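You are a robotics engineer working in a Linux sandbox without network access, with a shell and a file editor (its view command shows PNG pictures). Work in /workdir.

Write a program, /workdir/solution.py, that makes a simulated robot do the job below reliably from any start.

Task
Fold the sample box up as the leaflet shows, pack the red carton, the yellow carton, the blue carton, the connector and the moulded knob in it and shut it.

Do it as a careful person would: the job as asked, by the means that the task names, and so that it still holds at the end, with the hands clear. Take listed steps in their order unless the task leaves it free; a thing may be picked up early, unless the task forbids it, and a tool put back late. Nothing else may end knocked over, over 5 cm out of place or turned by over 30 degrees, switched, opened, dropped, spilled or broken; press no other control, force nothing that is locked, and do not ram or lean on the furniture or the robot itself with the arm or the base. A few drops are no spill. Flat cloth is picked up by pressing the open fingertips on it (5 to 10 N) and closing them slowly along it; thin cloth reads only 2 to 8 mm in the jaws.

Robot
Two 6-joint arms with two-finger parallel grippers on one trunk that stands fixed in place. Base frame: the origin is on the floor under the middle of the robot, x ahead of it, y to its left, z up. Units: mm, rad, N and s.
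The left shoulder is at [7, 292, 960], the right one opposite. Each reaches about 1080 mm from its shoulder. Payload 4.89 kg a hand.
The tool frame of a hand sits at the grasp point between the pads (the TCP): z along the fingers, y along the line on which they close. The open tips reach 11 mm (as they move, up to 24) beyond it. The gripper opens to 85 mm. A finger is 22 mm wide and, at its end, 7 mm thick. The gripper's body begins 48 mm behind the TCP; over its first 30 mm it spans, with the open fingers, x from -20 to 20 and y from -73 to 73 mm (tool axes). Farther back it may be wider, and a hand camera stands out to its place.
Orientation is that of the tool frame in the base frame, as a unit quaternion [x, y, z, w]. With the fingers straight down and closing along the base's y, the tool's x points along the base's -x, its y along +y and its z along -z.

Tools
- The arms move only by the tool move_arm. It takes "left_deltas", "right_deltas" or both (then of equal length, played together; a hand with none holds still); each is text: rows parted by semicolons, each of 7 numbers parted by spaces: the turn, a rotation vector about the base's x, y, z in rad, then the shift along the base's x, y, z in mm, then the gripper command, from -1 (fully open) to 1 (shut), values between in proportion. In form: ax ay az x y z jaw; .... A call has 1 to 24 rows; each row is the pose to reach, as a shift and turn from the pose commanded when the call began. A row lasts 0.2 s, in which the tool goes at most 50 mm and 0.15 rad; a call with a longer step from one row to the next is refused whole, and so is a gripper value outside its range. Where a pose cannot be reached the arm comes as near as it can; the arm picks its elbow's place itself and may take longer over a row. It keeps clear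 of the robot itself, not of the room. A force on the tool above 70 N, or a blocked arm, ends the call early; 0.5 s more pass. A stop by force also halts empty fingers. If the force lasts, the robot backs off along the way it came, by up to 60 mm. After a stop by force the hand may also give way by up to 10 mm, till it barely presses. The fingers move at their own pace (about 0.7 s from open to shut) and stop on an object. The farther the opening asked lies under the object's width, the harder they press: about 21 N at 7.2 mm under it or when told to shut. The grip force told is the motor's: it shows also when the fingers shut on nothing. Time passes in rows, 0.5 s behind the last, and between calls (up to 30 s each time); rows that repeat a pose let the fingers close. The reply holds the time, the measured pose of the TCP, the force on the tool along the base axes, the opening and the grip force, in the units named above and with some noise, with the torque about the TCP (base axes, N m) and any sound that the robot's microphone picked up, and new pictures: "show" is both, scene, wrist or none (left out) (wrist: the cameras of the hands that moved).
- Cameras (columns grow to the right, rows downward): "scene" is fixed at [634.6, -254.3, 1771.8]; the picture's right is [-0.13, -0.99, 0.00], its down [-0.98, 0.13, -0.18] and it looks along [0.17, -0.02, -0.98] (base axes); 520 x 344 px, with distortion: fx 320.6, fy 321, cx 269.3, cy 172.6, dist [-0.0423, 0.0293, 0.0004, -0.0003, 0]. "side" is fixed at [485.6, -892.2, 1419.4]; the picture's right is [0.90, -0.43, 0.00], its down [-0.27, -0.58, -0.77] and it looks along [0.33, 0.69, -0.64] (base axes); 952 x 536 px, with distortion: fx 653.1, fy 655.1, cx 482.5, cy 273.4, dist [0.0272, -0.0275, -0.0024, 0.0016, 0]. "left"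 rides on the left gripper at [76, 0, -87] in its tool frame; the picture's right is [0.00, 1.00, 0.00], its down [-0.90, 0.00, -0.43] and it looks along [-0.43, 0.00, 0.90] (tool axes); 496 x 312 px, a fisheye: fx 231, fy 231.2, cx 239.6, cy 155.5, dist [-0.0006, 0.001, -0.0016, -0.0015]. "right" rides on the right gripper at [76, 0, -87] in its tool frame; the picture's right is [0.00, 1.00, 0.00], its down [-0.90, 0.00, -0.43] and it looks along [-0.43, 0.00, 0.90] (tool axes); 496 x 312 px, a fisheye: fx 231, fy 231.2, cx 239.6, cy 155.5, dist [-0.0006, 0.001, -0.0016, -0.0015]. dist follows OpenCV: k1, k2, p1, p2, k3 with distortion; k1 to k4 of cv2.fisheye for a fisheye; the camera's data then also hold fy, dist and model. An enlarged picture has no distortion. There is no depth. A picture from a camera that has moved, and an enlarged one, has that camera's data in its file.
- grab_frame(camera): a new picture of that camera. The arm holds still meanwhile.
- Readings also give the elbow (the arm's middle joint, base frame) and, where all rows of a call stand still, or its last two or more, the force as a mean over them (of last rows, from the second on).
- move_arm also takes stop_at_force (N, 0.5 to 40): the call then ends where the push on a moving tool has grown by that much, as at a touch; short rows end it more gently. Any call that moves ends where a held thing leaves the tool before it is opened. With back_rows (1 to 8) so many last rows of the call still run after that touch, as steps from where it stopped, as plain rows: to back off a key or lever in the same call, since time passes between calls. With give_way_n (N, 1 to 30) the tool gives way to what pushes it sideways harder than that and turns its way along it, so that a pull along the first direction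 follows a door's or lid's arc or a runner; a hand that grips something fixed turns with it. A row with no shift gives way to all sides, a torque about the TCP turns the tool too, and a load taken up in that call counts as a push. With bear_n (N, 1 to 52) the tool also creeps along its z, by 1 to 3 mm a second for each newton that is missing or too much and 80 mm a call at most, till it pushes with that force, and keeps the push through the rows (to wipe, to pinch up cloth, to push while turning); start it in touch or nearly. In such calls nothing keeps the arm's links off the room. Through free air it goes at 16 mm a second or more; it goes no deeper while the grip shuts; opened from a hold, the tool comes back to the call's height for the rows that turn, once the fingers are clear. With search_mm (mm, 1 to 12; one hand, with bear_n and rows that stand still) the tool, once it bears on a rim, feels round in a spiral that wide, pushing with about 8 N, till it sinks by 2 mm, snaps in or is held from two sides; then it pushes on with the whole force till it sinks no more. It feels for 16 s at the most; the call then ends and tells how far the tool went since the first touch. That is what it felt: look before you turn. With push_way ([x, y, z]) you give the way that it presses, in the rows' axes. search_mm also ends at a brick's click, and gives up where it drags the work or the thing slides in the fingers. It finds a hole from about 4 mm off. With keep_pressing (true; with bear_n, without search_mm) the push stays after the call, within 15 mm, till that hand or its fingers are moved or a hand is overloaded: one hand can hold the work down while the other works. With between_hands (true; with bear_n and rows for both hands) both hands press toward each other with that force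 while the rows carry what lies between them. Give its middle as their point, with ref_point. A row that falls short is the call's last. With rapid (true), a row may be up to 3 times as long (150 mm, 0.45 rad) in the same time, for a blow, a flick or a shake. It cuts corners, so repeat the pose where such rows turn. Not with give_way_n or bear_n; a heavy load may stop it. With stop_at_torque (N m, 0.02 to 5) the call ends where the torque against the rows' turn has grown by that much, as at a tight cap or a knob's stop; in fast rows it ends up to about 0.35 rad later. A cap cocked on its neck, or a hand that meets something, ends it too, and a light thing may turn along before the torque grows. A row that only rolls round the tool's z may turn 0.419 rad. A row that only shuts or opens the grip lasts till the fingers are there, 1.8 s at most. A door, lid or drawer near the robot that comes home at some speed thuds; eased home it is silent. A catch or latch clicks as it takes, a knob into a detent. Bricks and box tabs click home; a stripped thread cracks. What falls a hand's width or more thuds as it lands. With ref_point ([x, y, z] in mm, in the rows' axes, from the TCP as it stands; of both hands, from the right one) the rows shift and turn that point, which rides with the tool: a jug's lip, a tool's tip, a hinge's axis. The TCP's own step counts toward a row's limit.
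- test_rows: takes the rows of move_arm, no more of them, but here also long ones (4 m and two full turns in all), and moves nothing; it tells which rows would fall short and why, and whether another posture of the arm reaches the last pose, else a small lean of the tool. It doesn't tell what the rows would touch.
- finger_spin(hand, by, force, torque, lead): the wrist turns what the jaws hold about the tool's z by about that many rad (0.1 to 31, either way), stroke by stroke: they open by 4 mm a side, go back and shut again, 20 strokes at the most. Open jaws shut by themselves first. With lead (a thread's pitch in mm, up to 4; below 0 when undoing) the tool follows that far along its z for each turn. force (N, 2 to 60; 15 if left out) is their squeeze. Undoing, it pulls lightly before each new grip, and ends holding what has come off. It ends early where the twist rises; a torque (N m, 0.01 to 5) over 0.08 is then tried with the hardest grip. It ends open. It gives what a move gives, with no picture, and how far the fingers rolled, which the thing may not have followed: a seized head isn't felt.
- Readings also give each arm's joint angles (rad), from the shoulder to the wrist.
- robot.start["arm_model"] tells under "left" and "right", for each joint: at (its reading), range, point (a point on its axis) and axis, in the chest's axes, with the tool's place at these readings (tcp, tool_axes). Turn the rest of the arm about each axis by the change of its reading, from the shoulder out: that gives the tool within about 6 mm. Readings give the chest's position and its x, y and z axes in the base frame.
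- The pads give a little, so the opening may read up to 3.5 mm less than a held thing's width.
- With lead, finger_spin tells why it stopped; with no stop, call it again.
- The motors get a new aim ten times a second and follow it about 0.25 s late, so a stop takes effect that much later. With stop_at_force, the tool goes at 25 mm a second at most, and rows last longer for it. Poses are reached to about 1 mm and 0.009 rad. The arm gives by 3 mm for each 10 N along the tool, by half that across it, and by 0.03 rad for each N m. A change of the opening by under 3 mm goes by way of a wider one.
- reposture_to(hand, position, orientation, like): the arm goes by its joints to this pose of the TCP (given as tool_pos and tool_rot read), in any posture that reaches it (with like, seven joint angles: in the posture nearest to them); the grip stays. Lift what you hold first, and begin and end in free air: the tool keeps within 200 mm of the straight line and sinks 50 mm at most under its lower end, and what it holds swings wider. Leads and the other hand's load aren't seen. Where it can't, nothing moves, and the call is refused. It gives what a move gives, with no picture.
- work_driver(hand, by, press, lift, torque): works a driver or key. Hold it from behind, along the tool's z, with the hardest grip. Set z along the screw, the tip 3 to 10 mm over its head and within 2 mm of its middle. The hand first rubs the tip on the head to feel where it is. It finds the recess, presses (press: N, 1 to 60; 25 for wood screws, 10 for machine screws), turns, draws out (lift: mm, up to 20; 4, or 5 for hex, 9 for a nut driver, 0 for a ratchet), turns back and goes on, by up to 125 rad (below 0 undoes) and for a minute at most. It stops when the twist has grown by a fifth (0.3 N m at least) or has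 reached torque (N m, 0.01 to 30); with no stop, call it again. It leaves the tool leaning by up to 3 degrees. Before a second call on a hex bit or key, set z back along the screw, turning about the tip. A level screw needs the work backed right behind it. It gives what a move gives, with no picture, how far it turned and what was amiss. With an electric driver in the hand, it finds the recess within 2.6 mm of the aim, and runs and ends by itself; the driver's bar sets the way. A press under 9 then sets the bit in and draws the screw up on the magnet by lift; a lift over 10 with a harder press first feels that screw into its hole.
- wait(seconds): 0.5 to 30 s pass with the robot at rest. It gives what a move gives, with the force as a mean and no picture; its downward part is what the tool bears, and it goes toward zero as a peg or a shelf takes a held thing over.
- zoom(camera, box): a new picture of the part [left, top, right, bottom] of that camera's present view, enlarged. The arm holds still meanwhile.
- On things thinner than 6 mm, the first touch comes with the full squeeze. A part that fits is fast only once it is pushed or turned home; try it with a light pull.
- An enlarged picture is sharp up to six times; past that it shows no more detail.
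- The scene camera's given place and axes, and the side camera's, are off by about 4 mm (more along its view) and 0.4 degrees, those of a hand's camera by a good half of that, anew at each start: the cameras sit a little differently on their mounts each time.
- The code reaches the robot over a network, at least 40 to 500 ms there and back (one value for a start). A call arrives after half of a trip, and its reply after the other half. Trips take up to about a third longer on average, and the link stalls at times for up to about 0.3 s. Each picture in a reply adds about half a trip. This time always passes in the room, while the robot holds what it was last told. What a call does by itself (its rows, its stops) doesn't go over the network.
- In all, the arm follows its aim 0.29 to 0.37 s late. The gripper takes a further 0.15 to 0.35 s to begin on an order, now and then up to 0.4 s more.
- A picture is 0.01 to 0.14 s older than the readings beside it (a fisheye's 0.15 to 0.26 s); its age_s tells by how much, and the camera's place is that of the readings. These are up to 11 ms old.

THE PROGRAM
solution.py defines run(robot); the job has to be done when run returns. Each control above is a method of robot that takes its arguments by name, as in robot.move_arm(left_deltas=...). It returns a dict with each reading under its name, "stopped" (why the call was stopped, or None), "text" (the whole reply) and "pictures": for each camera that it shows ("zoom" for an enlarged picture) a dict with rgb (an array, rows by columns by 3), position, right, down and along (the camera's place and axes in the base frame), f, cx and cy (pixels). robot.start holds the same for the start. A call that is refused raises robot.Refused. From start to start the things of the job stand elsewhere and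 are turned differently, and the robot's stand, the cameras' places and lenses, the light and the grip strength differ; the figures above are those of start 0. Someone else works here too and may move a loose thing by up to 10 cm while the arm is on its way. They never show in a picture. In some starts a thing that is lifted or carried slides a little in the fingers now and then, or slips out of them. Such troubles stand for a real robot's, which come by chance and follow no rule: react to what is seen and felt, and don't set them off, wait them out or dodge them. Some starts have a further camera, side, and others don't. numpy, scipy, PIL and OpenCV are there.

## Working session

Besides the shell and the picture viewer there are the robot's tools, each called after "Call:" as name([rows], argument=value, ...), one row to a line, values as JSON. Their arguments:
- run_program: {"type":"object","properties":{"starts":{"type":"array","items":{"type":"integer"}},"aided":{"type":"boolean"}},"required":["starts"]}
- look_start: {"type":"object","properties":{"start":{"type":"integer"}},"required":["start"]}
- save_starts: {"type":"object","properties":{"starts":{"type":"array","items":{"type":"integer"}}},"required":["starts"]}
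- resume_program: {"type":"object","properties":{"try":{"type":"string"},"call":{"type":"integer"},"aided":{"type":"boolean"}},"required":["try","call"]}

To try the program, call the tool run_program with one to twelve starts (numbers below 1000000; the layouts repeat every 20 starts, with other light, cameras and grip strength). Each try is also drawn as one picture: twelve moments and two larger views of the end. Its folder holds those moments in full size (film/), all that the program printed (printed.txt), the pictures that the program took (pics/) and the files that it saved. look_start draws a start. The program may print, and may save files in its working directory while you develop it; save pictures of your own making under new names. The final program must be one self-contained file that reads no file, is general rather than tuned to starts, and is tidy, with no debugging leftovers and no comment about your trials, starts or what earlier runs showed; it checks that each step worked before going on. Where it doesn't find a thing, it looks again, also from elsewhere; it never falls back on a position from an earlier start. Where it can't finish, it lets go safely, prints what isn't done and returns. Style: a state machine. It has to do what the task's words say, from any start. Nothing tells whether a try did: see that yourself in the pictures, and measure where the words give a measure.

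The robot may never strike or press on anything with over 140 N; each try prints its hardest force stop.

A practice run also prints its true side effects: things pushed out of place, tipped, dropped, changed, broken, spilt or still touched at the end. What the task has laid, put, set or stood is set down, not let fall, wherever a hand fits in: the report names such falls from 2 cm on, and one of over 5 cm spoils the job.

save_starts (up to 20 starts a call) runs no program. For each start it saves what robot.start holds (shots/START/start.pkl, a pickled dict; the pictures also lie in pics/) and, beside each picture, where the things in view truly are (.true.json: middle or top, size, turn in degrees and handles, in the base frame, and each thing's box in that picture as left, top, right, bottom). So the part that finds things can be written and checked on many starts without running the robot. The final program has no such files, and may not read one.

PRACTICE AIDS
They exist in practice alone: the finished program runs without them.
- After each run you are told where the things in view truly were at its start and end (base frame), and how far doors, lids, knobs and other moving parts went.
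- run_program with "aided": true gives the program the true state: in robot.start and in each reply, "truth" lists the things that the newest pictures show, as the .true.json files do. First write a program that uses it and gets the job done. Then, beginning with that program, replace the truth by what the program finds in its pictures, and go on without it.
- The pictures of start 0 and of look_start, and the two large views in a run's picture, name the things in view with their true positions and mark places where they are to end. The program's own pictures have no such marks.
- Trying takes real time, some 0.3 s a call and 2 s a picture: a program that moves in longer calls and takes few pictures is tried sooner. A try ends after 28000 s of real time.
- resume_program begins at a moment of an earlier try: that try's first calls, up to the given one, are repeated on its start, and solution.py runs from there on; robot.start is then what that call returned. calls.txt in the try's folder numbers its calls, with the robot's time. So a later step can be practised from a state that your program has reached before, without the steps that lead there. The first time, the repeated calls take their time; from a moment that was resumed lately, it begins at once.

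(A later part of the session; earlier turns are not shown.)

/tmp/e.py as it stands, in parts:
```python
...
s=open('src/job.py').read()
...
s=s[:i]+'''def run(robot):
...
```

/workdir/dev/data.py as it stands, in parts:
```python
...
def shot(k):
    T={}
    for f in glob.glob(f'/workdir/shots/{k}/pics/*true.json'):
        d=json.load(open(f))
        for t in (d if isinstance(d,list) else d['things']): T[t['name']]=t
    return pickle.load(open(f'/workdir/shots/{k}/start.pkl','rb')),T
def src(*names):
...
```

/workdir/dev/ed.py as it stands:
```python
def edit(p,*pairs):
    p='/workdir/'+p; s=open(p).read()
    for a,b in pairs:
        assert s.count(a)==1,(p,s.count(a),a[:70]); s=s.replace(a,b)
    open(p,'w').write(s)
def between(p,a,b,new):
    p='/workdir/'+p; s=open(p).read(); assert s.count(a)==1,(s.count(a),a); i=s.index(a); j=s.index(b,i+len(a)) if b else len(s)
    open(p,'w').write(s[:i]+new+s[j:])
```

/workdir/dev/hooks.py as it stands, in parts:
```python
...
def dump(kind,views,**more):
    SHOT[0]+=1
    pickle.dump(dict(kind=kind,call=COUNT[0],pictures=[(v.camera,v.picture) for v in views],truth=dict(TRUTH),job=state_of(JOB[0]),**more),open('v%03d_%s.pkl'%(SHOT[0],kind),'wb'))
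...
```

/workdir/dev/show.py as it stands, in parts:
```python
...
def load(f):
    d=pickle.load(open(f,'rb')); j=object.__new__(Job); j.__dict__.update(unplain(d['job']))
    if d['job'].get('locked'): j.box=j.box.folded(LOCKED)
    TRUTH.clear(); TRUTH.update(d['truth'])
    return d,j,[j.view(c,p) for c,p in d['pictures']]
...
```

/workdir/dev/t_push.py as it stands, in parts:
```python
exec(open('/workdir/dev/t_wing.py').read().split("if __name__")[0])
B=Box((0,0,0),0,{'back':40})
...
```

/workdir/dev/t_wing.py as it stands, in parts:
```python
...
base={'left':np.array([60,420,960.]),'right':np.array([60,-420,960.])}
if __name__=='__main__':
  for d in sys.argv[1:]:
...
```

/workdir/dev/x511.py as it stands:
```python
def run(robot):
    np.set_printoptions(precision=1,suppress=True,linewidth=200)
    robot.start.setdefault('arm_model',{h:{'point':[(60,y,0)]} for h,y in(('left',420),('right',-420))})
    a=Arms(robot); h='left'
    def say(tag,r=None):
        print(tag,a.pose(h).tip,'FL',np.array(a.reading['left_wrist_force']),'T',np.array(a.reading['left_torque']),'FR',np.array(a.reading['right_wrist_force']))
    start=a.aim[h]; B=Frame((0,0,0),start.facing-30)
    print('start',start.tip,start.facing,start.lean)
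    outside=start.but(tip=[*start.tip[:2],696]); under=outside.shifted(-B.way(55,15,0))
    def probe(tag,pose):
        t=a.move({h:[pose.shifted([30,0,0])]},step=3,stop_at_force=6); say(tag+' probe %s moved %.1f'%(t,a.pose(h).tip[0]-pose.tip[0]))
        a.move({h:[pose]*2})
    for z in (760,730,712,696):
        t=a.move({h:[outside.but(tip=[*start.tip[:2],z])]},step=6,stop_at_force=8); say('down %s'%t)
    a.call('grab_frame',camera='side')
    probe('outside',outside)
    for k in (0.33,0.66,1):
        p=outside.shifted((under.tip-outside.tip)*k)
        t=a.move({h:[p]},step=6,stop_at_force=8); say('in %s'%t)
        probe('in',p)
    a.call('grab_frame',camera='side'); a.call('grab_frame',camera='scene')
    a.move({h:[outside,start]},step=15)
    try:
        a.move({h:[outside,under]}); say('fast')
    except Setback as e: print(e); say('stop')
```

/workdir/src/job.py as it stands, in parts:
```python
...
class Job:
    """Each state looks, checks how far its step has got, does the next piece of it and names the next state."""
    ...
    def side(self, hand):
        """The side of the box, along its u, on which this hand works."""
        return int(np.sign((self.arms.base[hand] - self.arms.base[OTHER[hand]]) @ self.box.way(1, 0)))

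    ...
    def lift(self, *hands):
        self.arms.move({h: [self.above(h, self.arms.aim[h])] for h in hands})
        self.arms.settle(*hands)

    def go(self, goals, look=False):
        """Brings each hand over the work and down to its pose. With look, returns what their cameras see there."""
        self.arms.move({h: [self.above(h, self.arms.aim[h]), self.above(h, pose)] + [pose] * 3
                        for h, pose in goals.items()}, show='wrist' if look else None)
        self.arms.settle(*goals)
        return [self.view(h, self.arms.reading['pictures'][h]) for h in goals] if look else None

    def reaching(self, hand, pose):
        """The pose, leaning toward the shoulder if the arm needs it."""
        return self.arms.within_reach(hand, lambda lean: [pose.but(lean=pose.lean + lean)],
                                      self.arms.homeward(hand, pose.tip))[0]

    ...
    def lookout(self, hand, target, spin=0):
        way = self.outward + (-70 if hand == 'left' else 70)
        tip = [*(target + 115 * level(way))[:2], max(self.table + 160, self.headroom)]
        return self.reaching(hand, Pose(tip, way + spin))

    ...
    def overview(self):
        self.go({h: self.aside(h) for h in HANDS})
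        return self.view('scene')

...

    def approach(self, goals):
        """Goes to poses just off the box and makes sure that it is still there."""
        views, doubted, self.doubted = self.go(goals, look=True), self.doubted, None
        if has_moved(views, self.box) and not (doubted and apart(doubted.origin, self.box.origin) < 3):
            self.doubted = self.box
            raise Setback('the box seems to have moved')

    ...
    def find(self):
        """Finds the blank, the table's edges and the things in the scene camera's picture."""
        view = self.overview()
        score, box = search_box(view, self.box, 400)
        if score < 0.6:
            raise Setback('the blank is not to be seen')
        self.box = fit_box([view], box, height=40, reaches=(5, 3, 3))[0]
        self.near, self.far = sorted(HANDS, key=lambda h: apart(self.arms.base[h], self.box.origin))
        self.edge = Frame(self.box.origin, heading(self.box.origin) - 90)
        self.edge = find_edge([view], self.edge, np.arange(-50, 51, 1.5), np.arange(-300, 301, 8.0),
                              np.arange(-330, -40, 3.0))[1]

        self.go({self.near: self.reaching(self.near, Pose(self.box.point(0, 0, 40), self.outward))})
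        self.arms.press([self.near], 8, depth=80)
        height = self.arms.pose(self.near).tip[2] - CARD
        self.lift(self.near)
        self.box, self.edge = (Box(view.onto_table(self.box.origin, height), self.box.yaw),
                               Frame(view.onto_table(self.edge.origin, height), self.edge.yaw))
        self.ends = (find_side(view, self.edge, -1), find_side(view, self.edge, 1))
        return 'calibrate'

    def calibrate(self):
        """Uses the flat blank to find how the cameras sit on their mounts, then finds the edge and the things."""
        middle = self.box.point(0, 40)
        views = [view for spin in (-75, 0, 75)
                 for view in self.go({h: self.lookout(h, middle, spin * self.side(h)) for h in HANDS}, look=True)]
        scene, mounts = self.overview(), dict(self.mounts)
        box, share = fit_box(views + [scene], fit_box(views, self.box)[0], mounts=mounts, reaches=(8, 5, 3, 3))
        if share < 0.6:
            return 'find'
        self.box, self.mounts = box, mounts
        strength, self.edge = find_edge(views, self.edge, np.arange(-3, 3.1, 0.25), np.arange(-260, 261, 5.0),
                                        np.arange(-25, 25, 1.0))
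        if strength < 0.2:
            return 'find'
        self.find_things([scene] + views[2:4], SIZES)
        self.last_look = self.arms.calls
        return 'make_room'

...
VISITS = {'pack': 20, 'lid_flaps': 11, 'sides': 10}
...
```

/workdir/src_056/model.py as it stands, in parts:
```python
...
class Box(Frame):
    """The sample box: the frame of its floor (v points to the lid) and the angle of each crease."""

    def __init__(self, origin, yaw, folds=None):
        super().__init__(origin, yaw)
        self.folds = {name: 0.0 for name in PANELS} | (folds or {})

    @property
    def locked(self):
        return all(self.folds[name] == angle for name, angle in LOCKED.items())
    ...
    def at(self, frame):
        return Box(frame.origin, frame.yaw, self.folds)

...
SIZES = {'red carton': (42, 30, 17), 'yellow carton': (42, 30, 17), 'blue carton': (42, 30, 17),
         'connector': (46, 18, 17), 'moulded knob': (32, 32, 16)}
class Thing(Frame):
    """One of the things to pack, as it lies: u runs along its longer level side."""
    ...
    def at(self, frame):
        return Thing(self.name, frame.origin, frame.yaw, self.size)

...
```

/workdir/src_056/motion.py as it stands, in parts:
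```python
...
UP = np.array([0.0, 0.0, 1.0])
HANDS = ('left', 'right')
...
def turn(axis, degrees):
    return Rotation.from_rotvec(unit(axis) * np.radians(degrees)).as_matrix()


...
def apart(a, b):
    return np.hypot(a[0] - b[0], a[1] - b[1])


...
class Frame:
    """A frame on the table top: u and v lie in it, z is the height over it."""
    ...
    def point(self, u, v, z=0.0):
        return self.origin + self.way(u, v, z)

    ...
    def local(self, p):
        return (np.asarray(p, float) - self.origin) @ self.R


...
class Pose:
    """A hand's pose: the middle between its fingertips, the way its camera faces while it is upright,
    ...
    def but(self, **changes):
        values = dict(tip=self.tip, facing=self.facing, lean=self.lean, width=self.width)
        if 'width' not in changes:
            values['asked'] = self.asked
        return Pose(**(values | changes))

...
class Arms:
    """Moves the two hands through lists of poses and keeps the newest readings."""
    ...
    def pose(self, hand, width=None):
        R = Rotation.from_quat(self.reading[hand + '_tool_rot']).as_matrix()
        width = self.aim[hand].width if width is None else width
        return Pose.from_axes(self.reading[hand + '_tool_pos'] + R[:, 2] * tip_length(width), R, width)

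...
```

```bash
cd /workdir && nproc && cat dev/data.py | head -30 && cat > dev/mock.py <<'EOF'
"""Offline kinematic mock: runs the job's plans with perfect sight and real arm kinematics."""
import sys,pickle,json,os,numpy as np
sys.path.insert(0,'/workdir/dev')
SRC=os.environ.get('SRC','src')
exec(''.join(open(f'/workdir/{SRC}/{n}.py').read() for n in('motion','model','vision','paths','job')))
CENTRE={0:(590,-250),1:(590,-200),3:(590,-200),4:(590,-300),5:(590,-200),6:(590,-200),7:(590,-200),8:(590,-200),9:(640,-250),10:(640,-250),11:(590,-200),12:(590,-250),13:(590,-200),14:(590,-200),15:(590,-200),16:(590,-200),17:(590,-200),18:(590,-200),19:(590,-250),2:(590,-200)}
def truth(k):
    T={}
    for c in('scene','left','right','side'):
        f=f'/workdir/shots/{k}/pics/000_{c}.true.json'
        if os.path.exists(f):
            d=json.load(open(f)); d=d if isinstance(d,list) else d.get('things',d.get('truth'))
            for t in d: T.setdefault(t['name'],t)
    return T
def table_frame(x,y,yaw): return Frame([*(turn(UP,yaw)@[x,y,0])[:2],740],yaw-90)
def rod(a,t):
    K=np.array([[0,-a[2],a[1]],[a[2],0,-a[0]],[-a[1],a[0],0]]); return np.eye(3)+np.sin(t)*K+(1-np.cos(t))*K@K
IDX=[0,1,3,4,5,6]
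class Arm:
    def __init__(s,m):
        s.at=np.array(m['at'])[IDX]; s.rng=np.array(m['range'])[IDX]; s.P=np.array(m['point'])[IDX]+[0,0,960]; s.A=np.array(m['axis'])[IDX]
        s.A/=np.linalg.norm(s.A,axis=1,keepdims=True); s.tcp=np.array(m['tcp'])+[0,0,960]; s.R0=np.array(m['tool_axes']).T; s.q=s.at.copy()
    def fk(s,q):
        R=np.eye(3); t=np.zeros(3); P=[]; A=[]
        for p,a,d in zip(s.P,s.A,q-s.at):
            P.append(R@p+t); A.append(R@a); r=rod(a,d); t=R@(p-r@p)+t; R=R@r
        return R@s.tcp+t,R@s.R0,np.array(P),np.array(A)
    def ik(s,p,R):
        for i in range(25):
            x,Q,P,A=s.fk(s.q); E=R@Q.T; w=0.5*np.array([E[2,1]-E[1,2],E[0,2]-E[2,0],E[1,0]-E[0,1]])
            e=np.r_[p-x,300*w]
            if np.linalg.norm(e)<0.3: break
            J=np.r_[np.cross(A,x-P).T,300*A.T]
            d=np.linalg.solve(J.T@J+25*np.eye(6),J.T@e); d*=min(1,0.3/np.abs(d).max())
            s.q=np.clip(s.q+d,s.rng[:,0],s.rng[:,1])
        s.now=(x,Q,P,A); return np.linalg.norm(e)
    def balls(s):
        x,Q,P,A=s.now; out=[]
        off=A[1]*np.sign(A[1]@(P[1]-P[0]))
        for a,b,r,n in((P[1],P[2]+off*131,54,6),(P[2],P[3],42,8),(P[3],P[4],45,3),(P[4],P[5],45,3),(P[5],x-105*Q[:,2],42,3)):
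            out+=[(*(a+(b-a)*k/(n-1)),r) for k in range(n)]
        out+=[(*(x+Q@v),r) for v,r in(((82,0,-102),22),((-42,0,-105),20),((0,50,-65),22),((0,-50,-65),22),((0,0,-65),25),((0,0,-20),20))]
        return np.array(out)
class Mock:
    Refused=type('Refused',(Exception,),{})
    def __init__(s,k,edge):
        s.start=pickle.load(open(f'/workdir/shots/{k}/start.pkl','rb')); s.arm={h:Arm(s.start['arm_model'][h]) for h in HANDS}
        s.cmd={h:s.arm[h].fk(s.arm[h].q)[:2] for h in HANDS}; s.edge=edge; s.worst={}; s.state='find'
        for h in HANDS: s.arm[h].ik(*s.cmd[h]); s.start[h+'_tool_pos']=s.cmd[h][0]
    def note(s,key,v):
        if key not in s.worst or v<s.worst[key][0]: s.worst[key]=(v,s.state)
    def move_arm(s,**k):
        rows={h:[np.array(r.split(),float) for r in k[h+'_deltas'].split(';')] for h in HANDS if h+'_deltas' in k}
        n=len(next(iter(rows.values()))); base=dict(s.cmd); last=None
        for i in range(n):
            now=[tuple(r[i][:6]) for r in rows.values()]
            if now==last: continue
            last=now
            for h,r in rows.items():
                s.cmd[h]=(base[h][0]+r[i][3:6],Rotation.from_rotvec(r[i][:3]).as_matrix()@base[h][1]); a=s.arm[h]
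                err=a.ik(*s.cmd[h]); s.note('reach',-err)
                if err>3: s.short.add((s.state,h[0],sys._getframe(3).f_code.co_name if sys._getframe(3).f_code.co_name not in('go','lift','approach') else sys._getframe(4).f_code.co_name))
                s.note('q5',np.degrees(min(a.q[4],np.pi-a.q[4])))
            B={h:s.arm[h].balls() for h in HANDS}
            s.note('arms',(np.linalg.norm(B['left'][:,None,:3]-B['right'][None,:,:3],axis=2)-B['left'][:,None,3]-B['right'][None,:,3]).min())
            for h in rows:
                b=B[h][10:]; s.note('trunk',(np.hypot(b[:,0],b[:,1])-b[:,3]).min()); s.note('wx',s.arm[h].now[2][5][0])
                L=s.edge.local(B[h][:,:3]); r=B[h][:,3]
                d=np.linalg.norm(np.maximum(np.stack([np.abs(L[:,0])-354,-L[:,1],L[:,2]],1),0),axis=1)-r
                s.note('table',d[:-1].min())
                if h=='right':
                    low=(L[:,0]+r>400); 
                    if low.any(): s.note('right_z',(L[low,2]-r[low]).min())
                else:
                    low=(L[:,0]-r<-380)&(L[:,1]+r>0)
                    if low.any(): s.note('left_z',(L[low,2]-r[low]).min())
                s.note('leaflet',440-(L[:,1]+r).max())
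        return s.reply()
    def reply(s):
        r=dict(stopped=None,text='')
        for h in HANDS:
            r[h+'_tool_pos']=s.cmd[h][0]; r[h+'_tool_rot']=Rotation.from_matrix(s.cmd[h][1]).as_quat()
        return r
    def wait(s,seconds): return s.reply()
Arms.width=lambda s,h:s.aim[h].width if hasattr(s,'aim') else 85
def _press(s,hands,force,keep=False,depth=16): s.clicks+=force>45
Arms.press=_press
def _go(s,goals,look=False,go=Job.go): go(s,goals); return [None]*len(goals)
Job.go=_go; Job.view=lambda s,c,p=None:None; Job.spot=lambda s,v,n,p:True; Job.find_things=lambda s,v,n:None
def read_box(v,b,u): return b,1
def has_moved(v,b): return False
def fit_thing(v,t,s): return 1,t
def trial(k,x,y,yaw,seed=None):
    own=table_frame(*CENTRE[k],45*(k==2)); edge=table_frame(x,y,yaw); T=truth(k)
    mv=lambda t:(edge.point(*own.local([*t['centre'][:2],740])),t['yaw']+edge.yaw-own.yaw)
    robot=Mock(2 if yaw>0 else (k if k!=2 else 0),edge); robot.short=set(); job=Job(robot)
    if (x,y,yaw)!=(*CENTRE[k],45*(k==2)):
        src=2 if yaw>0 else (k if k!=2 else 0); f=table_frame(*CENTRE[src],45*(src==2))
        for h in HANDS: job.first_poses[h]=job.first_poses[h].but(tip=edge.point(*f.local(job.first_poses[h].tip)))
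    job.box=Box(*mv(T['sample box'])); job.edge=edge; job.ends=(-354,354); job.things={n:Thing(n,*mv(T[n])) for n in SIZES}
    job.near,job.far=sorted(HANDS,key=lambda h:apart(job.arms.base[h],job.box.origin))
    job.overview(); job.go({job.near:job.reaching(job.near,Pose(job.box.point(0,0,40),job.outward))}); job.lift(job.near)
    robot.state='calibrate'
    for spin in(-75,0,75): job.go({h:job.lookout(h,job.box.point(0,40),spin*job.side(h)) for h in HANDS})
    job.overview(); state='make_room'; visits=Counter()
    while state!='done' and visits[state]<VISITS.get(state,7):
        visits[state]+=1; robot.state=state
        try: state=getattr(job,state)()
        except Setback as e: robot.short.add((state,str(e)))
    return dict(k=k,v=(x,y,yaw),end=state,near=job.near[0],station=job.station,room=visits['make_room'],pack=visits['pack'],short=sorted(robot.short),worst=robot.worst)
def line(r):
    return '%2d %s %s %s st%.0f room%d pack%d '%(r['k'],r['v'],r['end'],r['near'],r['station'],r['room'],r['pack'])+' '.join('%s %.0f(%s)'%(k,v[0],v[1][:5]) for k,v in sorted(r['worst'].items()) if k!='reach')+(' SHORT %.0f %s'%(-r['worst']['reach'][0],r['short']) if r['short'] else '')
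def one(a): return trial(*a)
if __name__=='__main__':
    from multiprocessing import Pool
    jobs=eval(sys.argv[1])
    with Pool(int(os.environ.get('N',4))) as p:
        R=p.map(one,jobs)
    pickle.dump(R,open('/tmp/mock.pkl','wb'))
    for r in R: print(line(r))
EOF
time OMP_NUM_THREADS=1 python3 dev/mock.py "[(k,*CENTRE[k],45*(k==2)) for k in range(20)]"
```

```text
2
import json,glob,pickle,numpy as np
def shot(k):
    T={}
    for f in glob.glob(f'/workdir/shots/{k}/pics/*true.json'):
        d=json.load(open(f))
        for t in (d if isinstance(d,list) else d['things']): T[t['name']]=t
    return pickle.load(open(f'/workdir/shots/{k}/start.pkl','rb')),T
def src(*names):
    return '\n'.join(open(f'/workdir/src/{n}.py').read() for n in names)
 0 (590, -250, 0) done r st-54 room1 pack6 arms -2(front) leaflet 34(pack) left_z 89(shut) q5 46(shut) right_z 221(pack) table -6(back_) trunk 290(lid_f) wx 373(lid_f)
 1 (590, -200, 0) done r st-24 room1 pack6 arms -2(front) leaflet 98(make_) left_z 147(shut) q5 46(shut) right_z 156(lid_f) table -6(back_) trunk 280(lid_f) wx 373(lid_f)
 2 (590, -200, 45) done l st-4 room1 pack6 arms -2(front) leaflet 106(pack) left_z 219(front) q5 42(back_) right_z 153(lid_f) table 7(sides) trunk 240(turn_) wx 336(turn_)
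 3 (590, -200, 0) done r st-24 room1 pack6 arms -2(front) leaflet 6(pack) left_z 147(shut) q5 46(shut) right_z 156(lid_f) table -6(back_) trunk 280(lid_f) wx 373(lid_f)
 4 (590, -300, 0) done r st-84 room1 pack6 arms -2(front) leaflet 20(pack) left_z 71(shut) q5 46(shut) table -6(back_) trunk 300(lid_f) wx 373(lid_f)
 5 (590, -200, 0) done r st-34 room1 pack6 arms -2(front) leaflet 6(pack) left_z 147(shut) q5 46(shut) right_z 157(sides) table -6(back_) trunk 275(lid_f) wx 373(lid_f)
 6 (590, -200, 0) done r st-24 room1 pack6 arms -2(front) leaflet 22(pack) left_z 147(shut) q5 46(shut) right_z 156(lid_f) table -6(back_) trunk 280(lid_f) wx 373(lid_f)
 7 (590, -200, 0) done r st-4 room1 pack6 arms -2(front) leaflet 75(pack) left_z 147(shut) q5 46(shut) right_z 157(lid_f) table -6(back_) trunk 290(lid_f) wx 373(lid_f)
 8 (590, -200, 0) done r st-34 room1 pack6 arms -2(front) leaflet 16(pack) left_z 147(shut) q5 46(shut) right_z 157(sides) table -6(back_) trunk 275(lid_f) wx 373(lid_f)
 9 (640, -250, 0) done r st-114 room1 pack7 arms -2(front) leaflet 12(pack) left_z 24(sides) q5 46(shut) right_z 221(pack) table -6(back_) trunk 298(lid_f) wx 410(press)
10 (640, -250, 0) done r st-104 room2 pack6 arms -2(front) leaflet 12(pack) left_z 38(sides) q5 46(shut) table -6(back_) trunk 302(lid_f) wx 416(press)
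11 (590, -200, 0) done r st-24 room1 pack6 arms -2(front) leaflet 39(pack) left_z 147(shut) q5 46(shut) right_z 156(lid_f) table -6(back_) trunk 280(lid_f) wx 373(lid_f)
12 (590, -250, 0) done r st-64 room1 pack6 arms -2(front) leaflet 50(pack) left_z 89(shut) q5 46(shut) right_z 221(pack) table -6(back_) trunk 285(lid_f) wx 373(lid_f)
13 (590, -200, 0) done r st-4 room1 pack6 arms -2(front) leaflet -6(pack) left_z 147(shut) q5 46(shut) right_z 157(lid_f) table -6(back_) trunk 290(lid_f) wx 373(lid_f)
14 (590, -200, 0) done r st-24 room1 pack6 arms -2(front) leaflet -21(pack) left_z 147(shut) q5 46(shut) right_z 156(lid_f) table -6(back_) trunk 280(lid_f) wx 373(lid_f)
15 (590, -200, 0) done r st-4 room2 pack6 arms -2(front) leaflet 86(make_) left_z 124(make_) q5 46(shut) right_z 156(lid_f) table -6(back_) trunk 290(lid_f) wx 373(lid_f)
16 (590, -200, 0) done r st-4 room1 pack6 arms -2(front) leaflet 60(pack) left_z 148(shut) q5 46(shut) right_z 157(lid_f) table -6(back_) trunk 290(lid_f) wx 373(lid_f)
17 (590, -200, 0) done r st-14 room1 pack6 arms -2(front) leaflet 6(pack) left_z 147(shut) q5 46(shut) right_z 157(sides) table -6(back_) trunk 285(lid_f) wx 373(lid_f)
18 (590, -200, 0) done r st-34 room1 pack6 arms -2(front) leaflet 47(pack) left_z 147(shut) q5 46(shut) right_z 157(sides) table -6(back_) trunk 275(lid_f) wx 373(lid_f)
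19 (590, -250, 0) done r st-24 room1 pack6 arms -2(front) leaflet 0(pack) left_z 89(shut) q5 46(shut) right_z 164(sides) table -6(back_) trunk 305(lid_f) wx 373(lid_f)
real	0m34.014s
user	1m6.910s
sys	0m0.094s
```

```bash
cd /workdir && time N=2 OMP_NUM_THREADS=1 python3 dev/mock.py "[(k,x,y,yaw) for yaw in (0,45) for x in (540,590,640,690) for y in (-150,-200,-250,-300,-350) for k in ((x+y)//50%10,(x-y)//50%10+10)]" | sed 's/leaflet [^ ]* //; s/q5 [^ ]* //; s/trunk [^ ]* //' | cut -c1-260
```

```text
 7 (540, -150, 0) done r st-4 room1 pack6 arms -2(front) left_z 147(shut) right_z 152(lid_f) table -6(back_) wx 323(lid_f)
13 (540, -150, 0) done r st-4 room1 pack6 arms -2(front) left_z 147(shut) right_z 152(lid_f) table -6(back_) wx 323(lid_f)
 6 (540, -200, 0) done r st-4 room1 pack6 arms -2(front) left_z 147(shut) right_z 161(sides) table -6(back_) wx 337(lid_f)
14 (540, -200, 0) done r st-4 room1 pack6 arms -2(front) left_z 147(shut) right_z 161(sides) table -6(back_) wx 337(lid_f)
 5 (540, -250, 0) done r st-34 room1 pack6 arms -2(front) left_z 89(shut) right_z 221(pack) table -6(back_) wx 343(front)
15 (540, -250, 0) done r st-4 room2 pack6 arms -2(front) left_z 89(shut) right_z 169(sides) table -6(back_) wx 343(front)
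 4 (540, -300, 0) done r st-74 room1 pack6 arms -2(front) left_z 71(shut) table -6(back_) wx 343(front)
16 (540, -300, 0) done r st-24 room1 pack6 arms -2(front) left_z 71(shut) right_z 221(pack) table -6(back_) wx 342(front)
 3 (540, -350, 0) done r st-64 room1 pack6 arms -2(front) left_z 39(shut) table -6(back_) wx 342(front)
17 (540, -350, 0) done r st-24 room1 pack6 arms -2(front) left_z 39(shut) right_z 221(pack) table -6(back_) wx 342(front) SHORT 23 [('front_wall', 'r', '_go'), ('front_wall', 'r', 'front_wall')]
 8 (590, -150, 0) done r st-34 room1 pack6 arms -2(front) left_z 147(shut) right_z 147(sides) table -6(back_) wx 373(lid_f)
14 (590, -150, 0) done r st-4 room1 pack6 arms -2(front) left_z 147(shut) right_z 150(lid_f) table -6(back_) wx 373(lid_f)
 7 (590, -200, 0) done r st-4 room1 pack6 arms -2(front) left_z 147(shut) right_z 157(lid_f) table -6(back_) wx 373(lid_f)
15 (590, -200, 0) done r st-4 room2 pack6 arms -2(front) left_z 124(make_) right_z 156(lid_f) table -6(back_) wx 373(lid_f)
 6 (590, -250, 0) done r st-54 room1 pack6 arms -2(front) left_z 89(shut) right_z 221(pack) table -6(back_) wx 373(lid_f)
16 (590, -250, 0) done r st-24 room1 pack6 arms -2(front) left_z 89(shut) right_z 164(sides) table -6(back_) wx 373(lid_f)
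 5 (590, -300, 0) done r st-64 room1 pack6 arms -2(front) left_z 71(shut) right_z 215(pack) table -6(back_) wx 373(lid_f)
17 (590, -300, 0) done r st-24 room1 pack6 arms -2(front) left_z 71(shut) right_z 215(pack) table -6(back_) wx 387(lid_f)
 4 (590, -350, 0) done r st-94 room1 pack6 arms -2(front) left_z 39(shut) table -6(back_) wx 382(lid_f)
18 (590, -350, 0) done r st-114 room2 pack6 arms -2(front) left_z 24(sides) right_z 221(pack) table -6(back_) wx 373(lid_f)
 9 (640, -150, 0) done r st-34 room1 pack7 arms -2(front) left_z 147(shut) right_z 145(sides) table -6(back_) wx 423(lid_f)
15 (640, -150, 0) done r st-4 room2 pack6 arms -2(front) left_z 147(shut) right_z 148(lid_f) table -6(back_) wx 421(turn_)
 8 (640, -200, 0) done r st-34 room1 pack7 arms -2(front) left_z 147(shut) right_z 153(lid_f) table -6(back_) wx 423(lid_f)
16 (640, -200, 0) done r st-24 room1 pack6 arms -2(front) left_z 148(shut) right_z 153(sides) table -6(back_) wx 423(lid_f)
 7 (640, -250, 0) done r st-14 room1 pack6 arms -2(front) left_z 89(shut) right_z 161(lid_f) table -6(back_) wx 415(turn_)
17 (640, -250, 0) done r st-24 room1 pack7 arms -2(front) left_z 89(shut) right_z 161(sides) table -6(back_) wx 423(lid_f)
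 6 (640, -300, 0) done r st-54 room1 pack6 arms -2(front) left_z 71(shut) table -6(back_) wx 383(find)
18 (640, -300, 0) done r st-54 room1 pack6 arms -2(front) left_z 71(shut) right_z 211(pack) table -6(back_) wx 421(find)
 5 (640, -350, 0) done r st-134 room2 pack6 arms -2(front) left_z 24(sides) right_z 186(pack) table -6(back_) wx 386(turn_)
19 (640, -350, 0) done r st-204 room3 pack6 arms -2(front) left_z -24(back_) table -5(back_) wx 404(press)
 0 (690, -150, 0) done r st-54 room1 pack6 arms -2(front) left_z 149(shut) right_z 143(sides) table -42(turn_) wx 466(turn_) SHORT 248 [('turn_round', 'r', 'carry')]
16 (690, -150, 0) done r st-24 room1 pack7 arms -2(front) left_z 149(shut) right_z 143(lid_f) table -22(turn_) wx 452(press) SHORT 156 [('turn_round', 'r', 'carry')]
 9 (690, -200, 0) done r st-124 room1 pack7 arms -2(front) left_z 24(sides) right_z -144(pack) table -45(turn_) wx 290(lid_f) SHORT 663 [('back_wall', 'r', '_go'), ('back_wall', 'r', 'back_wall'), ('back_wall', 'r', 'carry'), ('back_wall', 'r', 'hold_down'), (
17 (690, -200, 0) done r st-24 room1 pack8 arms -2(front) left_z 132(make_) right_z 151(sides) table -6(back_) wx 450(find)
 8 (690, -250, 0) done r st-54 room1 pack8 arms -2(front) left_z 145(shut) right_z 172(pack) table -6(back_) wx 421(press)
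18 (690, -250, 0) done r st-54 room1 pack6 arms -2(front) left_z 145(shut) right_z 362(pack) table -6(back_) wx 443(find)
 7 (690, -300, 0) done r st-204 room3 pack6 arms -2(front) left_z -24(back_) right_z 212(make_) table -42(turn_) wx 411(press) SHORT 253 [('calibrate', 'l', '_go'), ('make_room', 'l', '_go'), ('make_room', 'l', 'drag'), ('turn_round', 'r', 'carry')]
19 (690, -300, 0) done r st-204 room3 pack7 arms -2(front) left_z -24(back_) right_z 216(pack) table -42(turn_) wx 429(press) SHORT 270 [('turn_round', 'r', 'carry')]
 6 (690, -350, 0) done r st-204 room3 pack7 arms -2(front) left_z -24(back_) table -45(make_) wx 382(find) SHORT 239 [('calibrate', 'l', '_go'), ('make_room', 'l', '_go'), ('make_room', 'l', 'drag')]
10 (690, -350, 0) done r st-204 room3 pack7 arms -2(front) left_z -24(back_) table -25(make_) wx 397(press) SHORT 305 [('calibrate', 'l', '_go'), ('make_room', 'l', '_go')]
 7 (540, -150, 45) done l st6 room1 pack6 arms -2(front) left_z 184(lid_f) right_z 151(lid_f) table 1(sides) wx 283(find)
13 (540, -150, 45) done l st6 room1 pack6 arms -2(front) left_z 184(lid_f) right_z 151(lid_f) table 1(sides) wx 283(find)
 6 (540, -200, 45) done l st6 room1 pack6 arms -2(front) left_z 137(lid_f) right_z 155(lid_f) table 1(sides) wx 319(find)
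14 (540, -200, 45) done l st6 room1 pack6 arms -74(sides) left_z 137(lid_f) right_z 155(lid_f) table 1(lid_f) wx 319(find) SHORT 79 [('make_room', 'l', '_go'), ('make_room', 'l', 'drag')]
 5 (540, -250, 45) done l st-4 room1 pack7 arms -2(front) left_z 120(lid_f) right_z 158(lid_f) table 3(sides) wx 354(find)
15 (540, -250, 45) done l st-4 room2 pack6 arms -2(front) left_z 120(lid_f) right_z 158(lid_f) table 3(sides) wx 354(find)
 4 (540, -300, 45) done l st-4 room1 pack7 arms -2(front) left_z 85(lid_f) right_z 163(sides) table 11(sides) wx 354(find)
16 (540, -300, 45) done l st-4 room1 pack6 arms -2(front) left_z 85(lid_f) right_z 163(sides) table 11(sides) wx 354(find)
 3 (540, -350, 45) done l st-4 room1 pack7 arms -2(front) left_z 79(lid_f) right_z 166(lid_f) table 11(lid_f) wx 354(find)
17 (540, -350, 45) done l st-4 room1 pack7 arms -2(front) left_z 79(lid_f) right_z 166(lid_f) table 11(lid_f) wx 354(find) SHORT 55 [('pack', 'l', '_go'), ('pack', 'l', 'pick')]
 8 (590, -150, 45) done l st6 room2 pack6 arms -2(front) left_z 221(pack) right_z 149(lid_f) table 3(sides) wx 309(press)
14 (590, -150, 45) done l st6 room1 pack6 arms -56(sides) left_z 221(pack) right_z 149(lid_f) table -25(calib) wx 309(calib) SHORT 324 [('calibrate', 'r', '_go'), ('make_room', 'r', '_go')]
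 7 (590, -200, 45) done l st-4 room1 pack6 arms -2(front) left_z 219(front) right_z 153(lid_f) table -42(make_) wx 336(press) SHORT 209 [('make_room', 'r', '_go'), ('make_room', 'r', 'drag')]
15 (590, -200, 45) done l st-4 room2 pack6 arms -2(front) left_z 219(front) right_z 153(lid_f) table 7(sides) wx 336(turn_) SHORT 219 [('calibrate', 'r', '_go'), ('make_room', 'r', '_go')]
 6 (590, -250, 45) done l st-4 room1 pack6 arms -2(front) left_z 214(front) right_z 157(lid_f) table 11(sides) wx 354(find)
16 (590, -250, 45) done l st-4 room1 pack6 arms -2(front) left_z 214(front) right_z 157(lid_f) table 11(sides) wx 354(find)
 5 (590, -300, 45) done l st-4 room1 pack8 arms -2(front) left_z 125(lid_f) right_z 161(sides) table 11(lid_f) wx 354(find)
17 (590, -300, 45) done l st-4 room1 pack7 arms -2(front) left_z 125(lid_f) right_z 161(sides) table 11(lid_f) wx 354(find) SHORT 18 [('make_room', 'r', '_go'), ('make_room', 'r', 'drag')]
 4 (590, -350, 45) done l st-14 room1 pack7 arms -2(front) left_z 84(lid_f) right_z 165(sides) table 11(lid_f) wx 354(find) SHORT 17 [('make_room', 'r', '_go')]
18 (590, -350, 45) done l st-14 room1 pack7 arms -2(front) left_z 84(lid_f) right_z 165(sides) table -45(pack) wx 354(find) SHORT 263 [('pack', 'l', '_go'), ('pack', 'l', 'pick'), ('pack', 'l', 'put')]
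 9 (640, -150, 45) done l st-4 room1 pack6 arms -0(ears) left_z 221(pack) right_z -144(front) table -45(make_) wx 314(turn_) SHORT 391 [('calibrate', 'r', '_go'), ('front_wall', 'r', '_go'), ('front_wall', 'r', 'front_wall'), ('make_room', 'r', '_go'), ('make_
15 (640, -150, 45) done l st-4 room2 pack6 arms 36(shut) left_z 402(pack) right_z -144(calib) table 8(sides) wx 108(make_) SHORT 724 [('back_wall', 'r', '_go'), ('calibrate', 'r', '_go'), ('ears', 'r', '_go'), ('ears', 'r', 'ears'), ('ears', 'r', 'hold_down'),
 8 (640, -200, 45) done l st-24 room1 pack7 arms -2(ears) left_z 221(pack) right_z -144(turn_) table -35(shut) wx 338(press) SHORT 389 [('calibrate', 'r', '_go'), ('front_wall', 'r', '_go'), ('front_wall', 'r', 'front_wall'), ('make_room', 'r', '_go'), ('shut'
16 (640, -200, 45) done l st-4 room1 pack6 arms -3(ears) left_z 221(front) right_z -144(turn_) table -45(make_) wx 338(front) SHORT 388 [('calibrate', 'r', '_go'), ('front_wall', 'r', '_go'), ('front_wall', 'r', 'front_wall'), ('make_room', 'r', '_go'), ('make
 7 (640, -250, 45) done l st-4 room1 pack6 arms -5(ears) left_z 216(front) right_z -144(turn_) table -45(make_) wx 354(find) SHORT 425 [('calibrate', 'r', '_go'), ('front_wall', 'r', '_go'), ('front_wall', 'r', 'front_wall'), ('make_room', 'r', '_go'), ('make_
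17 (640, -250, 45) done l st-4 room1 pack7 arms -5(ears) left_z 216(front) right_z -144(turn_) table -42(calib) wx 354(find) SHORT 460 [('calibrate', 'r', '_go'), ('front_wall', 'r', '_go'), ('front_wall', 'r', 'front_wall'), ('make_room', 'r', '_go'), ('make_
 6 (640, -300, 45) done l st-4 room1 pack7 arms -7(ears) left_z 212(front) right_z -144(front) table -25(calib) wx 354(find) SHORT 390 [('calibrate', 'r', '_go'), ('front_wall', 'r', '_go'), ('front_wall', 'r', 'front_wall'), ('make_room', 'r', '_go'), ('pack'
18 (640, -300, 45) done l st-4 room1 pack7 arms -7(ears) left_z 212(front) right_z -144(front) table -45(make_) wx 354(find) SHORT 390 [('calibrate', 'r', '_go'), ('front_wall', 'r', '_go'), ('front_wall', 'r', 'front_wall'), ('make_room', 'r', '_go'), ('make_
 5 (640, -350, 45) done l st-14 room1 pack8 arms -9(ears) left_z -72(pack) right_z -144(front) table -45(make_) wx 354(find) SHORT 677 [('calibrate', 'r', '_go'), ('front_wall', 'r', '_go'), ('front_wall', 'r', 'front_wall'), ('make_room', 'r', '_go'), ('make_
19 (640, -350, 45) done l st-14 room1 pack8 arms -9(ears) left_z 51(pack) right_z -144(front) table -45(pack) wx 354(find) SHORT 392 [('calibrate', 'r', '_go'), ('front_wall', 'r', '_go'), ('front_wall', 'r', 'front_wall'), ('make_room', 'r', '_go'), ('pack', 
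 0 (690, -150, 45) done l st-4 room1 pack7 arms 46(front) left_z 221(pack) right_z -144(front) table -39(make_) wx 318(front) SHORT 677 [('back_wall', 'r', '_go'), ('back_wall', 'r', 'back_wall'), ('calibrate', 'r', '_go'), ('ears', 'r', '_go'), ('ears', 'r', 
16 (690, -150, 45) done l st-4 room1 pack6 arms 106(shut) left_z 223(pack) right_z -144(calib) table -22(calib) wx 110(calib) SHORT 683 [('back_wall', 'r', '_go'), ('back_wall', 'r', 'back_wall'), ('calibrate', 'r', '_go'), ('ears', 'r', '_go'), ('ears', 'r', 
 9 (690, -200, 45) done l st-4 room1 pack6 arms 84(shut) left_z 221(pack) right_z -144(make_) table 11(lid_f) wx 123(calib) SHORT 682 [('back_wall', 'r', '_go'), ('back_wall', 'r', 'back_wall'), ('calibrate', 'r', '_go'), ('ears', 'r', '_go'), ('ears', 'r', 'e
17 (690, -200, 45) done l st-4 room1 pack7 arms 91(shut) left_z 223(front) right_z -144(sides) table -25(calib) wx 122(calib) SHORT 682 [('back_wall', 'r', '_go'), ('back_wall', 'r', 'back_wall'), ('calibrate', 'r', '_go'), ('ears', 'r', '_go'), ('ears', 'r', 
 8 (690, -250, 45) done l st-24 room1 pack7 arms 94(shut) left_z 220(front) right_z -144(make_) table -45(pack) wx 354(find) SHORT 722 [('back_wall', 'r', '_go'), ('back_wall', 'r', 'back_wall'), ('calibrate', 'r', '_go'), ('ears', 'r', '_go'), ('ears', 'r', '
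18 (690, -250, 45) done l st-4 room1 pack7 arms 94(shut) left_z 218(front) right_z -144(make_) table -21(calib) wx 134(calib) SHORT 682 [('back_wall', 'r', '_go'), ('back_wall', 'r', 'back_wall'), ('calibrate', 'r', '_go'), ('ears', 'r', '_go'), ('ears', 'r', 
 7 (690, -300, 45) done l st-4 room1 pack8 arms 96(calib) left_z 214(front) right_z -144(make_) table 11(lid_f) wx 149(calib) SHORT 683 [('back_wall', 'r', '_go'), ('back_wall', 'r', 'back_wall'), ('calibrate', 'r', '_go'), ('ears', 'r', '_go'), ('ears', 'r', 
19 (690, -300, 45) done l st-4 room1 pack8 arms 97(lid_f) left_z 214(front) right_z -144(sides) table -45(pack) wx 147(calib) SHORT 683 [('back_wall', 'r', '_go'), ('back_wall', 'r', 'back_wall'), ('calibrate', 'r', '_go'), ('ears', 'r', '_go'), ('ears', 'r', 
 6 (690, -350, 45) done l st-14 room1 pack9 arms 36(shut) left_z -95(shut) right_z 95(back_) table -45(pack) wx 160(calib) SHORT 684 [('back_wall', 'r', '_go'), ('back_wall', 'r', 'back_wall'), ('calibrate', 'r', '_go'), ('ears', 'r', '_go'), ('ears', 'r', 'ea
10 (690, -350, 45) done l st-4 room2 pack8 arms 88(shut) left_z 127(lid_f) right_z -144(make_) table -45(pack) wx 160(calib) SHORT 684 [('back_wall', 'r', '_go'), ('back_wall', 'r', 'back_wall'), ('calibrate', 'r', '_go'), ('ears', 'r', '_go'), ('ears', 'r', '
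real	3m37.763s
user	6m26.891s
sys	0m0.214s
```

```bash
cd /workdir && python3 - <<'EOF'
exec(open('/workdir/dev/ed.py').read())
edit('dev/mock.py',
('''        for i in range(25):
            x,Q,P,A=s.fk(s.q);''','''        good=s.q.copy()
        W=p-242*R[:,2]-s.P[0]; far=np.linalg.norm(W)
        for i in range(25):
            x,Q,P,A=s.fk(s.q);'''),
('''        s.now=(x,Q,P,A); return np.linalg.norm(e)''','''        s.now=(x,Q,P,A); err=np.linalg.norm(e)
        if err>3:
            s.q=good; s.now=s.fk(good)
            if far>900: return max(3.1,far-925)
        return err'''),
("s.q=np.clip(s.q+d,s.rng[:,0],s.rng[:,1])","s.q=np.clip(s.q+d,s.rng[:,0],s.rng[:,1]); s.q[2]=max(s.q[2],0.06)"))
EOF
time N=2 OMP_NUM_THREADS=1 python3 dev/mock.py "[(k,590,y,45) for y in (-200,-250) for k in range(20)]" | sed 's/leaflet [^ ]* //; s/q5 [^ ]* //; s/trunk [^ ]* //; s/left_z [^ ]* //; s/arms -2(front) //' | cut -c1-260
```

```text
 0 (590, -200, 45) done l st-4 room1 pack6 right_z 153(lid_f) table 7(sides) wx 336(turn_) SHORT 3 [('make_room', 'r', '_go'), ('make_room', 'r', 'drag')]
 1 (590, -200, 45) done l st-4 room2 pack6 right_z 153(lid_f) table 7(sides) wx 336(turn_)
 2 (590, -200, 45) done l st-4 room1 pack6 right_z 153(lid_f) table 7(sides) wx 336(turn_)
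 3 (590, -200, 45) done l st-4 room1 pack6 right_z 153(lid_f) table 7(sides) wx 336(press)
 4 (590, -200, 45) done l st-4 room1 pack6 right_z 153(lid_f) table 7(sides) wx 336(turn_)
 5 (590, -200, 45) done l st-4 room1 pack7 right_z 153(lid_f) table 7(sides) wx 336(turn_)
 6 (590, -200, 45) done l st-4 room1 pack6 right_z 153(lid_f) table 7(sides) wx 336(turn_)
 7 (590, -200, 45) done l st-4 room1 pack6 right_z 153(lid_f) table 7(sides) wx 336(press) SHORT 3 [('make_room', 'r', '_go'), ('make_room', 'r', 'drag')]
 8 (590, -200, 45) done l st-4 room2 pack6 right_z 153(lid_f) table 7(sides) wx 336(make_)
 9 (590, -200, 45) done l st-4 room1 pack6 right_z 153(lid_f) table 7(sides) wx 336(turn_) SHORT 3 [('make_room', 'r', '_go'), ('make_room', 'r', 'drag')]
10 (590, -200, 45) done l st-4 room2 pack6 right_z 153(lid_f) table 7(sides) wx 336(make_) SHORT 3 [('make_room', 'r', '_go'), ('make_room', 'r', 'drag')]
11 (590, -200, 45) done l st-4 room1 pack6 right_z 153(lid_f) table 7(sides) wx 336(front)
12 (590, -200, 45) done l st-4 room1 pack6 right_z 153(lid_f) table 7(sides) wx 336(press) SHORT 6 [('calibrate', 'r', '_go'), ('make_room', 'r', '_go'), ('make_room', 'r', 'drag')]
13 (590, -200, 45) done l st-4 room1 pack6 right_z 153(lid_f) table 7(sides) wx 336(turn_)
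14 (590, -200, 45) done l st-4 room1 pack6 arms -55(sides) right_z 153(lid_f) table 7(sides) wx 336(press) SHORT 68 [('calibrate', 'r', '_go'), ('make_room', 'l', '_go'), ('make_room', 'l', 'drag'), ('make_room', 'r', '_go')]
15 (590, -200, 45) done l st-4 room2 pack6 right_z 153(lid_f) table 7(sides) wx 336(turn_) SHORT 14 [('calibrate', 'r', '_go'), ('make_room', 'r', '_go')]
16 (590, -200, 45) done l st-4 room1 pack6 right_z 153(lid_f) table 7(sides) wx 336(press)
17 (590, -200, 45) done l st-4 room1 pack6 right_z 153(lid_f) table 7(sides) wx 336(front) SHORT 3 [('make_room', 'r', '_go'), ('make_room', 'r', 'drag')]
18 (590, -200, 45) done l st-4 room1 pack6 right_z 153(lid_f) table 7(sides) wx 336(turn_)
19 (590, -200, 45) done l st-4 room1 pack6 right_z 153(lid_f) table 7(sides) wx 336(press)
 0 (590, -250, 45) done l st-4 room1 pack7 right_z 157(lid_f) table 11(sides) wx 354(find) SHORT 3 [('make_room', 'r', '_go'), ('make_room', 'r', 'drag')]
 1 (590, -250, 45) done l st-24 room1 pack6 right_z 157(lid_f) table 8(lid_f) wx 354(find)
 2 (590, -250, 45) done l st-14 room1 pack6 right_z 157(sides) table 8(sides) wx 354(find)
 3 (590, -250, 45) done l st-4 room1 pack6 right_z 157(lid_f) table 11(sides) wx 354(find)
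 4 (590, -250, 45) done l st-4 room1 pack7 right_z 157(lid_f) table 11(sides) wx 354(find)
 5 (590, -250, 45) done l st-4 room1 pack7 right_z 157(lid_f) table 11(sides) wx 354(find)
 6 (590, -250, 45) done l st-4 room1 pack6 right_z 157(lid_f) table 11(sides) wx 354(find)
 7 (590, -250, 45) done l st-4 room1 pack6 right_z 157(lid_f) table 11(sides) wx 354(find) SHORT 3 [('make_room', 'r', '_go'), ('make_room', 'r', 'drag')]
 8 (590, -250, 45) done l st-24 room1 pack7 right_z 157(lid_f) table 8(lid_f) wx 354(find)
 9 (590, -250, 45) done l st-4 room1 pack6 right_z 157(lid_f) table 11(sides) wx 354(find)
10 (590, -250, 45) done l st-4 room2 pack6 right_z 157(lid_f) table 11(sides) wx 354(find) SHORT 3 [('make_room', 'r', '_go'), ('make_room', 'r', 'drag')]
11 (590, -250, 45) done l st-4 room1 pack6 right_z 157(lid_f) table 11(sides) wx 354(find)
12 (590, -250, 45) done l st-4 room1 pack6 right_z 157(lid_f) table 11(sides) wx 354(find) SHORT 7 [('calibrate', 'r', '_go'), ('make_room', 'r', '_go'), ('make_room', 'r', 'drag')]
13 (590, -250, 45) done l st-4 room1 pack6 right_z 157(lid_f) table 11(sides) wx 354(find)
14 (590, -250, 45) done l st-4 room1 pack6 arms -65(sides) right_z 157(lid_f) table 11(sides) wx 354(find) SHORT 73 [('calibrate', 'r', '_go'), ('make_room', 'l', '_go'), ('make_room', 'l', 'drag'), ('make_room', 'r', '_go'), ('make_room', 'r', 'drag')]
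15 (590, -250, 45) done l st-4 room2 pack6 right_z 157(lid_f) table 11(sides) wx 354(find) SHORT 17 [('calibrate', 'r', '_go'), ('make_room', 'r', '_go')]
16 (590, -250, 45) done l st-4 room1 pack6 right_z 157(lid_f) table 11(sides) wx 354(find)
17 (590, -250, 45) done l st-4 room1 pack6 right_z 157(lid_f) table 11(sides) wx 354(find) SHORT 3 [('make_room', 'r', '_go'), ('make_room', 'r', 'drag')]
18 (590, -250, 45) done l st-4 room1 pack6 right_z 157(lid_f) table 11(sides) wx 354(find)
19 (590, -250, 45) done l st-4 room1 pack6 right_z 157(lid_f) table 11(sides) wx 354(find)
real	1m23.181s
user	2m44.415s
sys	0m0.133s
```

```bash
cd /workdir && cat > /tmp/d.py <<'EOF'
import sys; sys.path.insert(0,'/workdir/dev')
import mock as M, numpy as np
np.set_printoptions(precision=0,suppress=True,linewidth=200)
ik=M.Arm.ik; N=[0]
def ik2(s,p,R):
    e=ik(s,p,R)
    if e>3 and N[0]<4:
        N[0]+=1; W=p-242*R[:,2]-s.P[0]; print('  p',p,'z',R[:,2]*100,'far %.0f'%np.linalg.norm(W),'q',np.degrees(s.q),'err %.0f'%e)
    return e
M.Arm.ik=ik2
for k in (0,7,9,12,14,15):
    N[0]=0; r=M.trial(k,590,-200,45); print(k,r['short'])
EOF
OMP_NUM_THREADS=1 python3 /tmp/d.py
```

```text
  p [780. 354. 842.] z [ 39.  48. -79.] far 911 q [  38.   83.   10.  132.   82. -136.] err 3
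  p [780. 355. 815.] z [ 37.  46. -81.] far 917 q [  38.   83.   10.  132.   82. -136.] err 3
  p [780. 355. 793.] z [ 37.  46. -81.] far 916 q [  38.   83.   10.  132.   82. -136.] err 3
  p [780. 355. 770.] z [ 37.  46. -81.] far 916 q [  38.   83.   10.  132.   82. -136.] err 3
0 [('make_room', 'r', '_go'), ('make_room', 'r', 'drag')]
  p [837. 300. 868.] z [ 44.  47. -77.] far 909 q [  34.   82.   10.  130.   82. -121.] err 3
  p [838. 301. 842.] z [ 42.  45. -79.] far 915 q [  34.   82.   10.  130.   82. -121.] err 3
  p [838. 301. 815.] z [ 40.  43. -81.] far 921 q [  34.   82.   10.  130.   82. -121.] err 3
  p [838. 301. 793.] z [ 40.  43. -81.] far 920 q [  34.   82.   10.  130.   82. -121.] err 3
7 [('make_room', 'r', '_go'), ('make_room', 'r', 'drag')]
  p [799. 327. 815.] z [ 37.  46. -81.] far 911 q [  36.   85.    8.  129.   81. -100.] err 3
  p [799. 327. 793.] z [ 37.  46. -81.] far 910 q [  36.   85.    8.  129.   81. -100.] err 3
  p [799. 327. 770.] z [ 37.  46. -81.] far 909 q [  36.   85.    8.  129.   81. -100.] err 3
9 [('make_room', 'r', '_go'), ('make_room', 'r', 'drag')]
  p [777. 319. 921.] z [ 35.  36. -87.] far 924 q [ 37.  74.  19. 126.  85.  -1.] err 3
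  p [777. 319. 921.] z [ 35.  36. -87.] far 924 q [ 37.  74.  18. 126.  85. -76.] err 3
  p [777. 319. 921.] z [ 35.  36. -87.] far 924 q [  37.   74.   18.  126.   85. -151.] err 3
  p [784. 322. 921.] z [ 35.  36. -87.] far 931 q [ 37.  74.  18. 128.  85. -76.] err 6
12 [('calibrate', 'r', '_go'), ('make_room', 'r', '_go'), ('make_room', 'r', 'drag')]
  p [778. 343. 920.] z [ 38.  41. -83.] far 927 q [  38.   78.   11.  127.   85. -150.] err 3
  p [779. 344. 921.] z [ 34.  36. -87.] far 944 q [  38.   78.   11.  127.   85. -150.] err 19
  p [778. 343. 920.] z [ 38.  41. -83.] far 927 q [  38.   78.   11.  127.   85. -150.] err 3
  p [778. 343. 920.] z [ 38.  41. -83.] far 927 q [ 38.  78.  11. 127.  85. -75.] err 3
14 [('calibrate', 'r', '_go'), ('make_room', 'l', '_go'), ('make_room', 'l', 'drag'), ('make_room', 'r', '_go')]
  p [814. 292. 921.] z [ 36.  34. -87.] far 932 q [ 35.  75.  17. 128.  85.  -4.] err 7
  p [814. 292. 921.] z [ 36.  34. -87.] far 932 q [ 35.  75.  17. 128.  85. -79.] err 7
  p [814. 292. 921.] z [ 36.  34. -87.] far 932 q [  35.   75.   17.  128.   85. -154.] err 7
  p [824. 291. 920.] z [ 41.  38. -83.] far 922 q [ 34.  76.  16. 130.  85. -79.] err 3
15 [('calibrate', 'r', '_go'), ('make_room', 'r', '_go')]
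```

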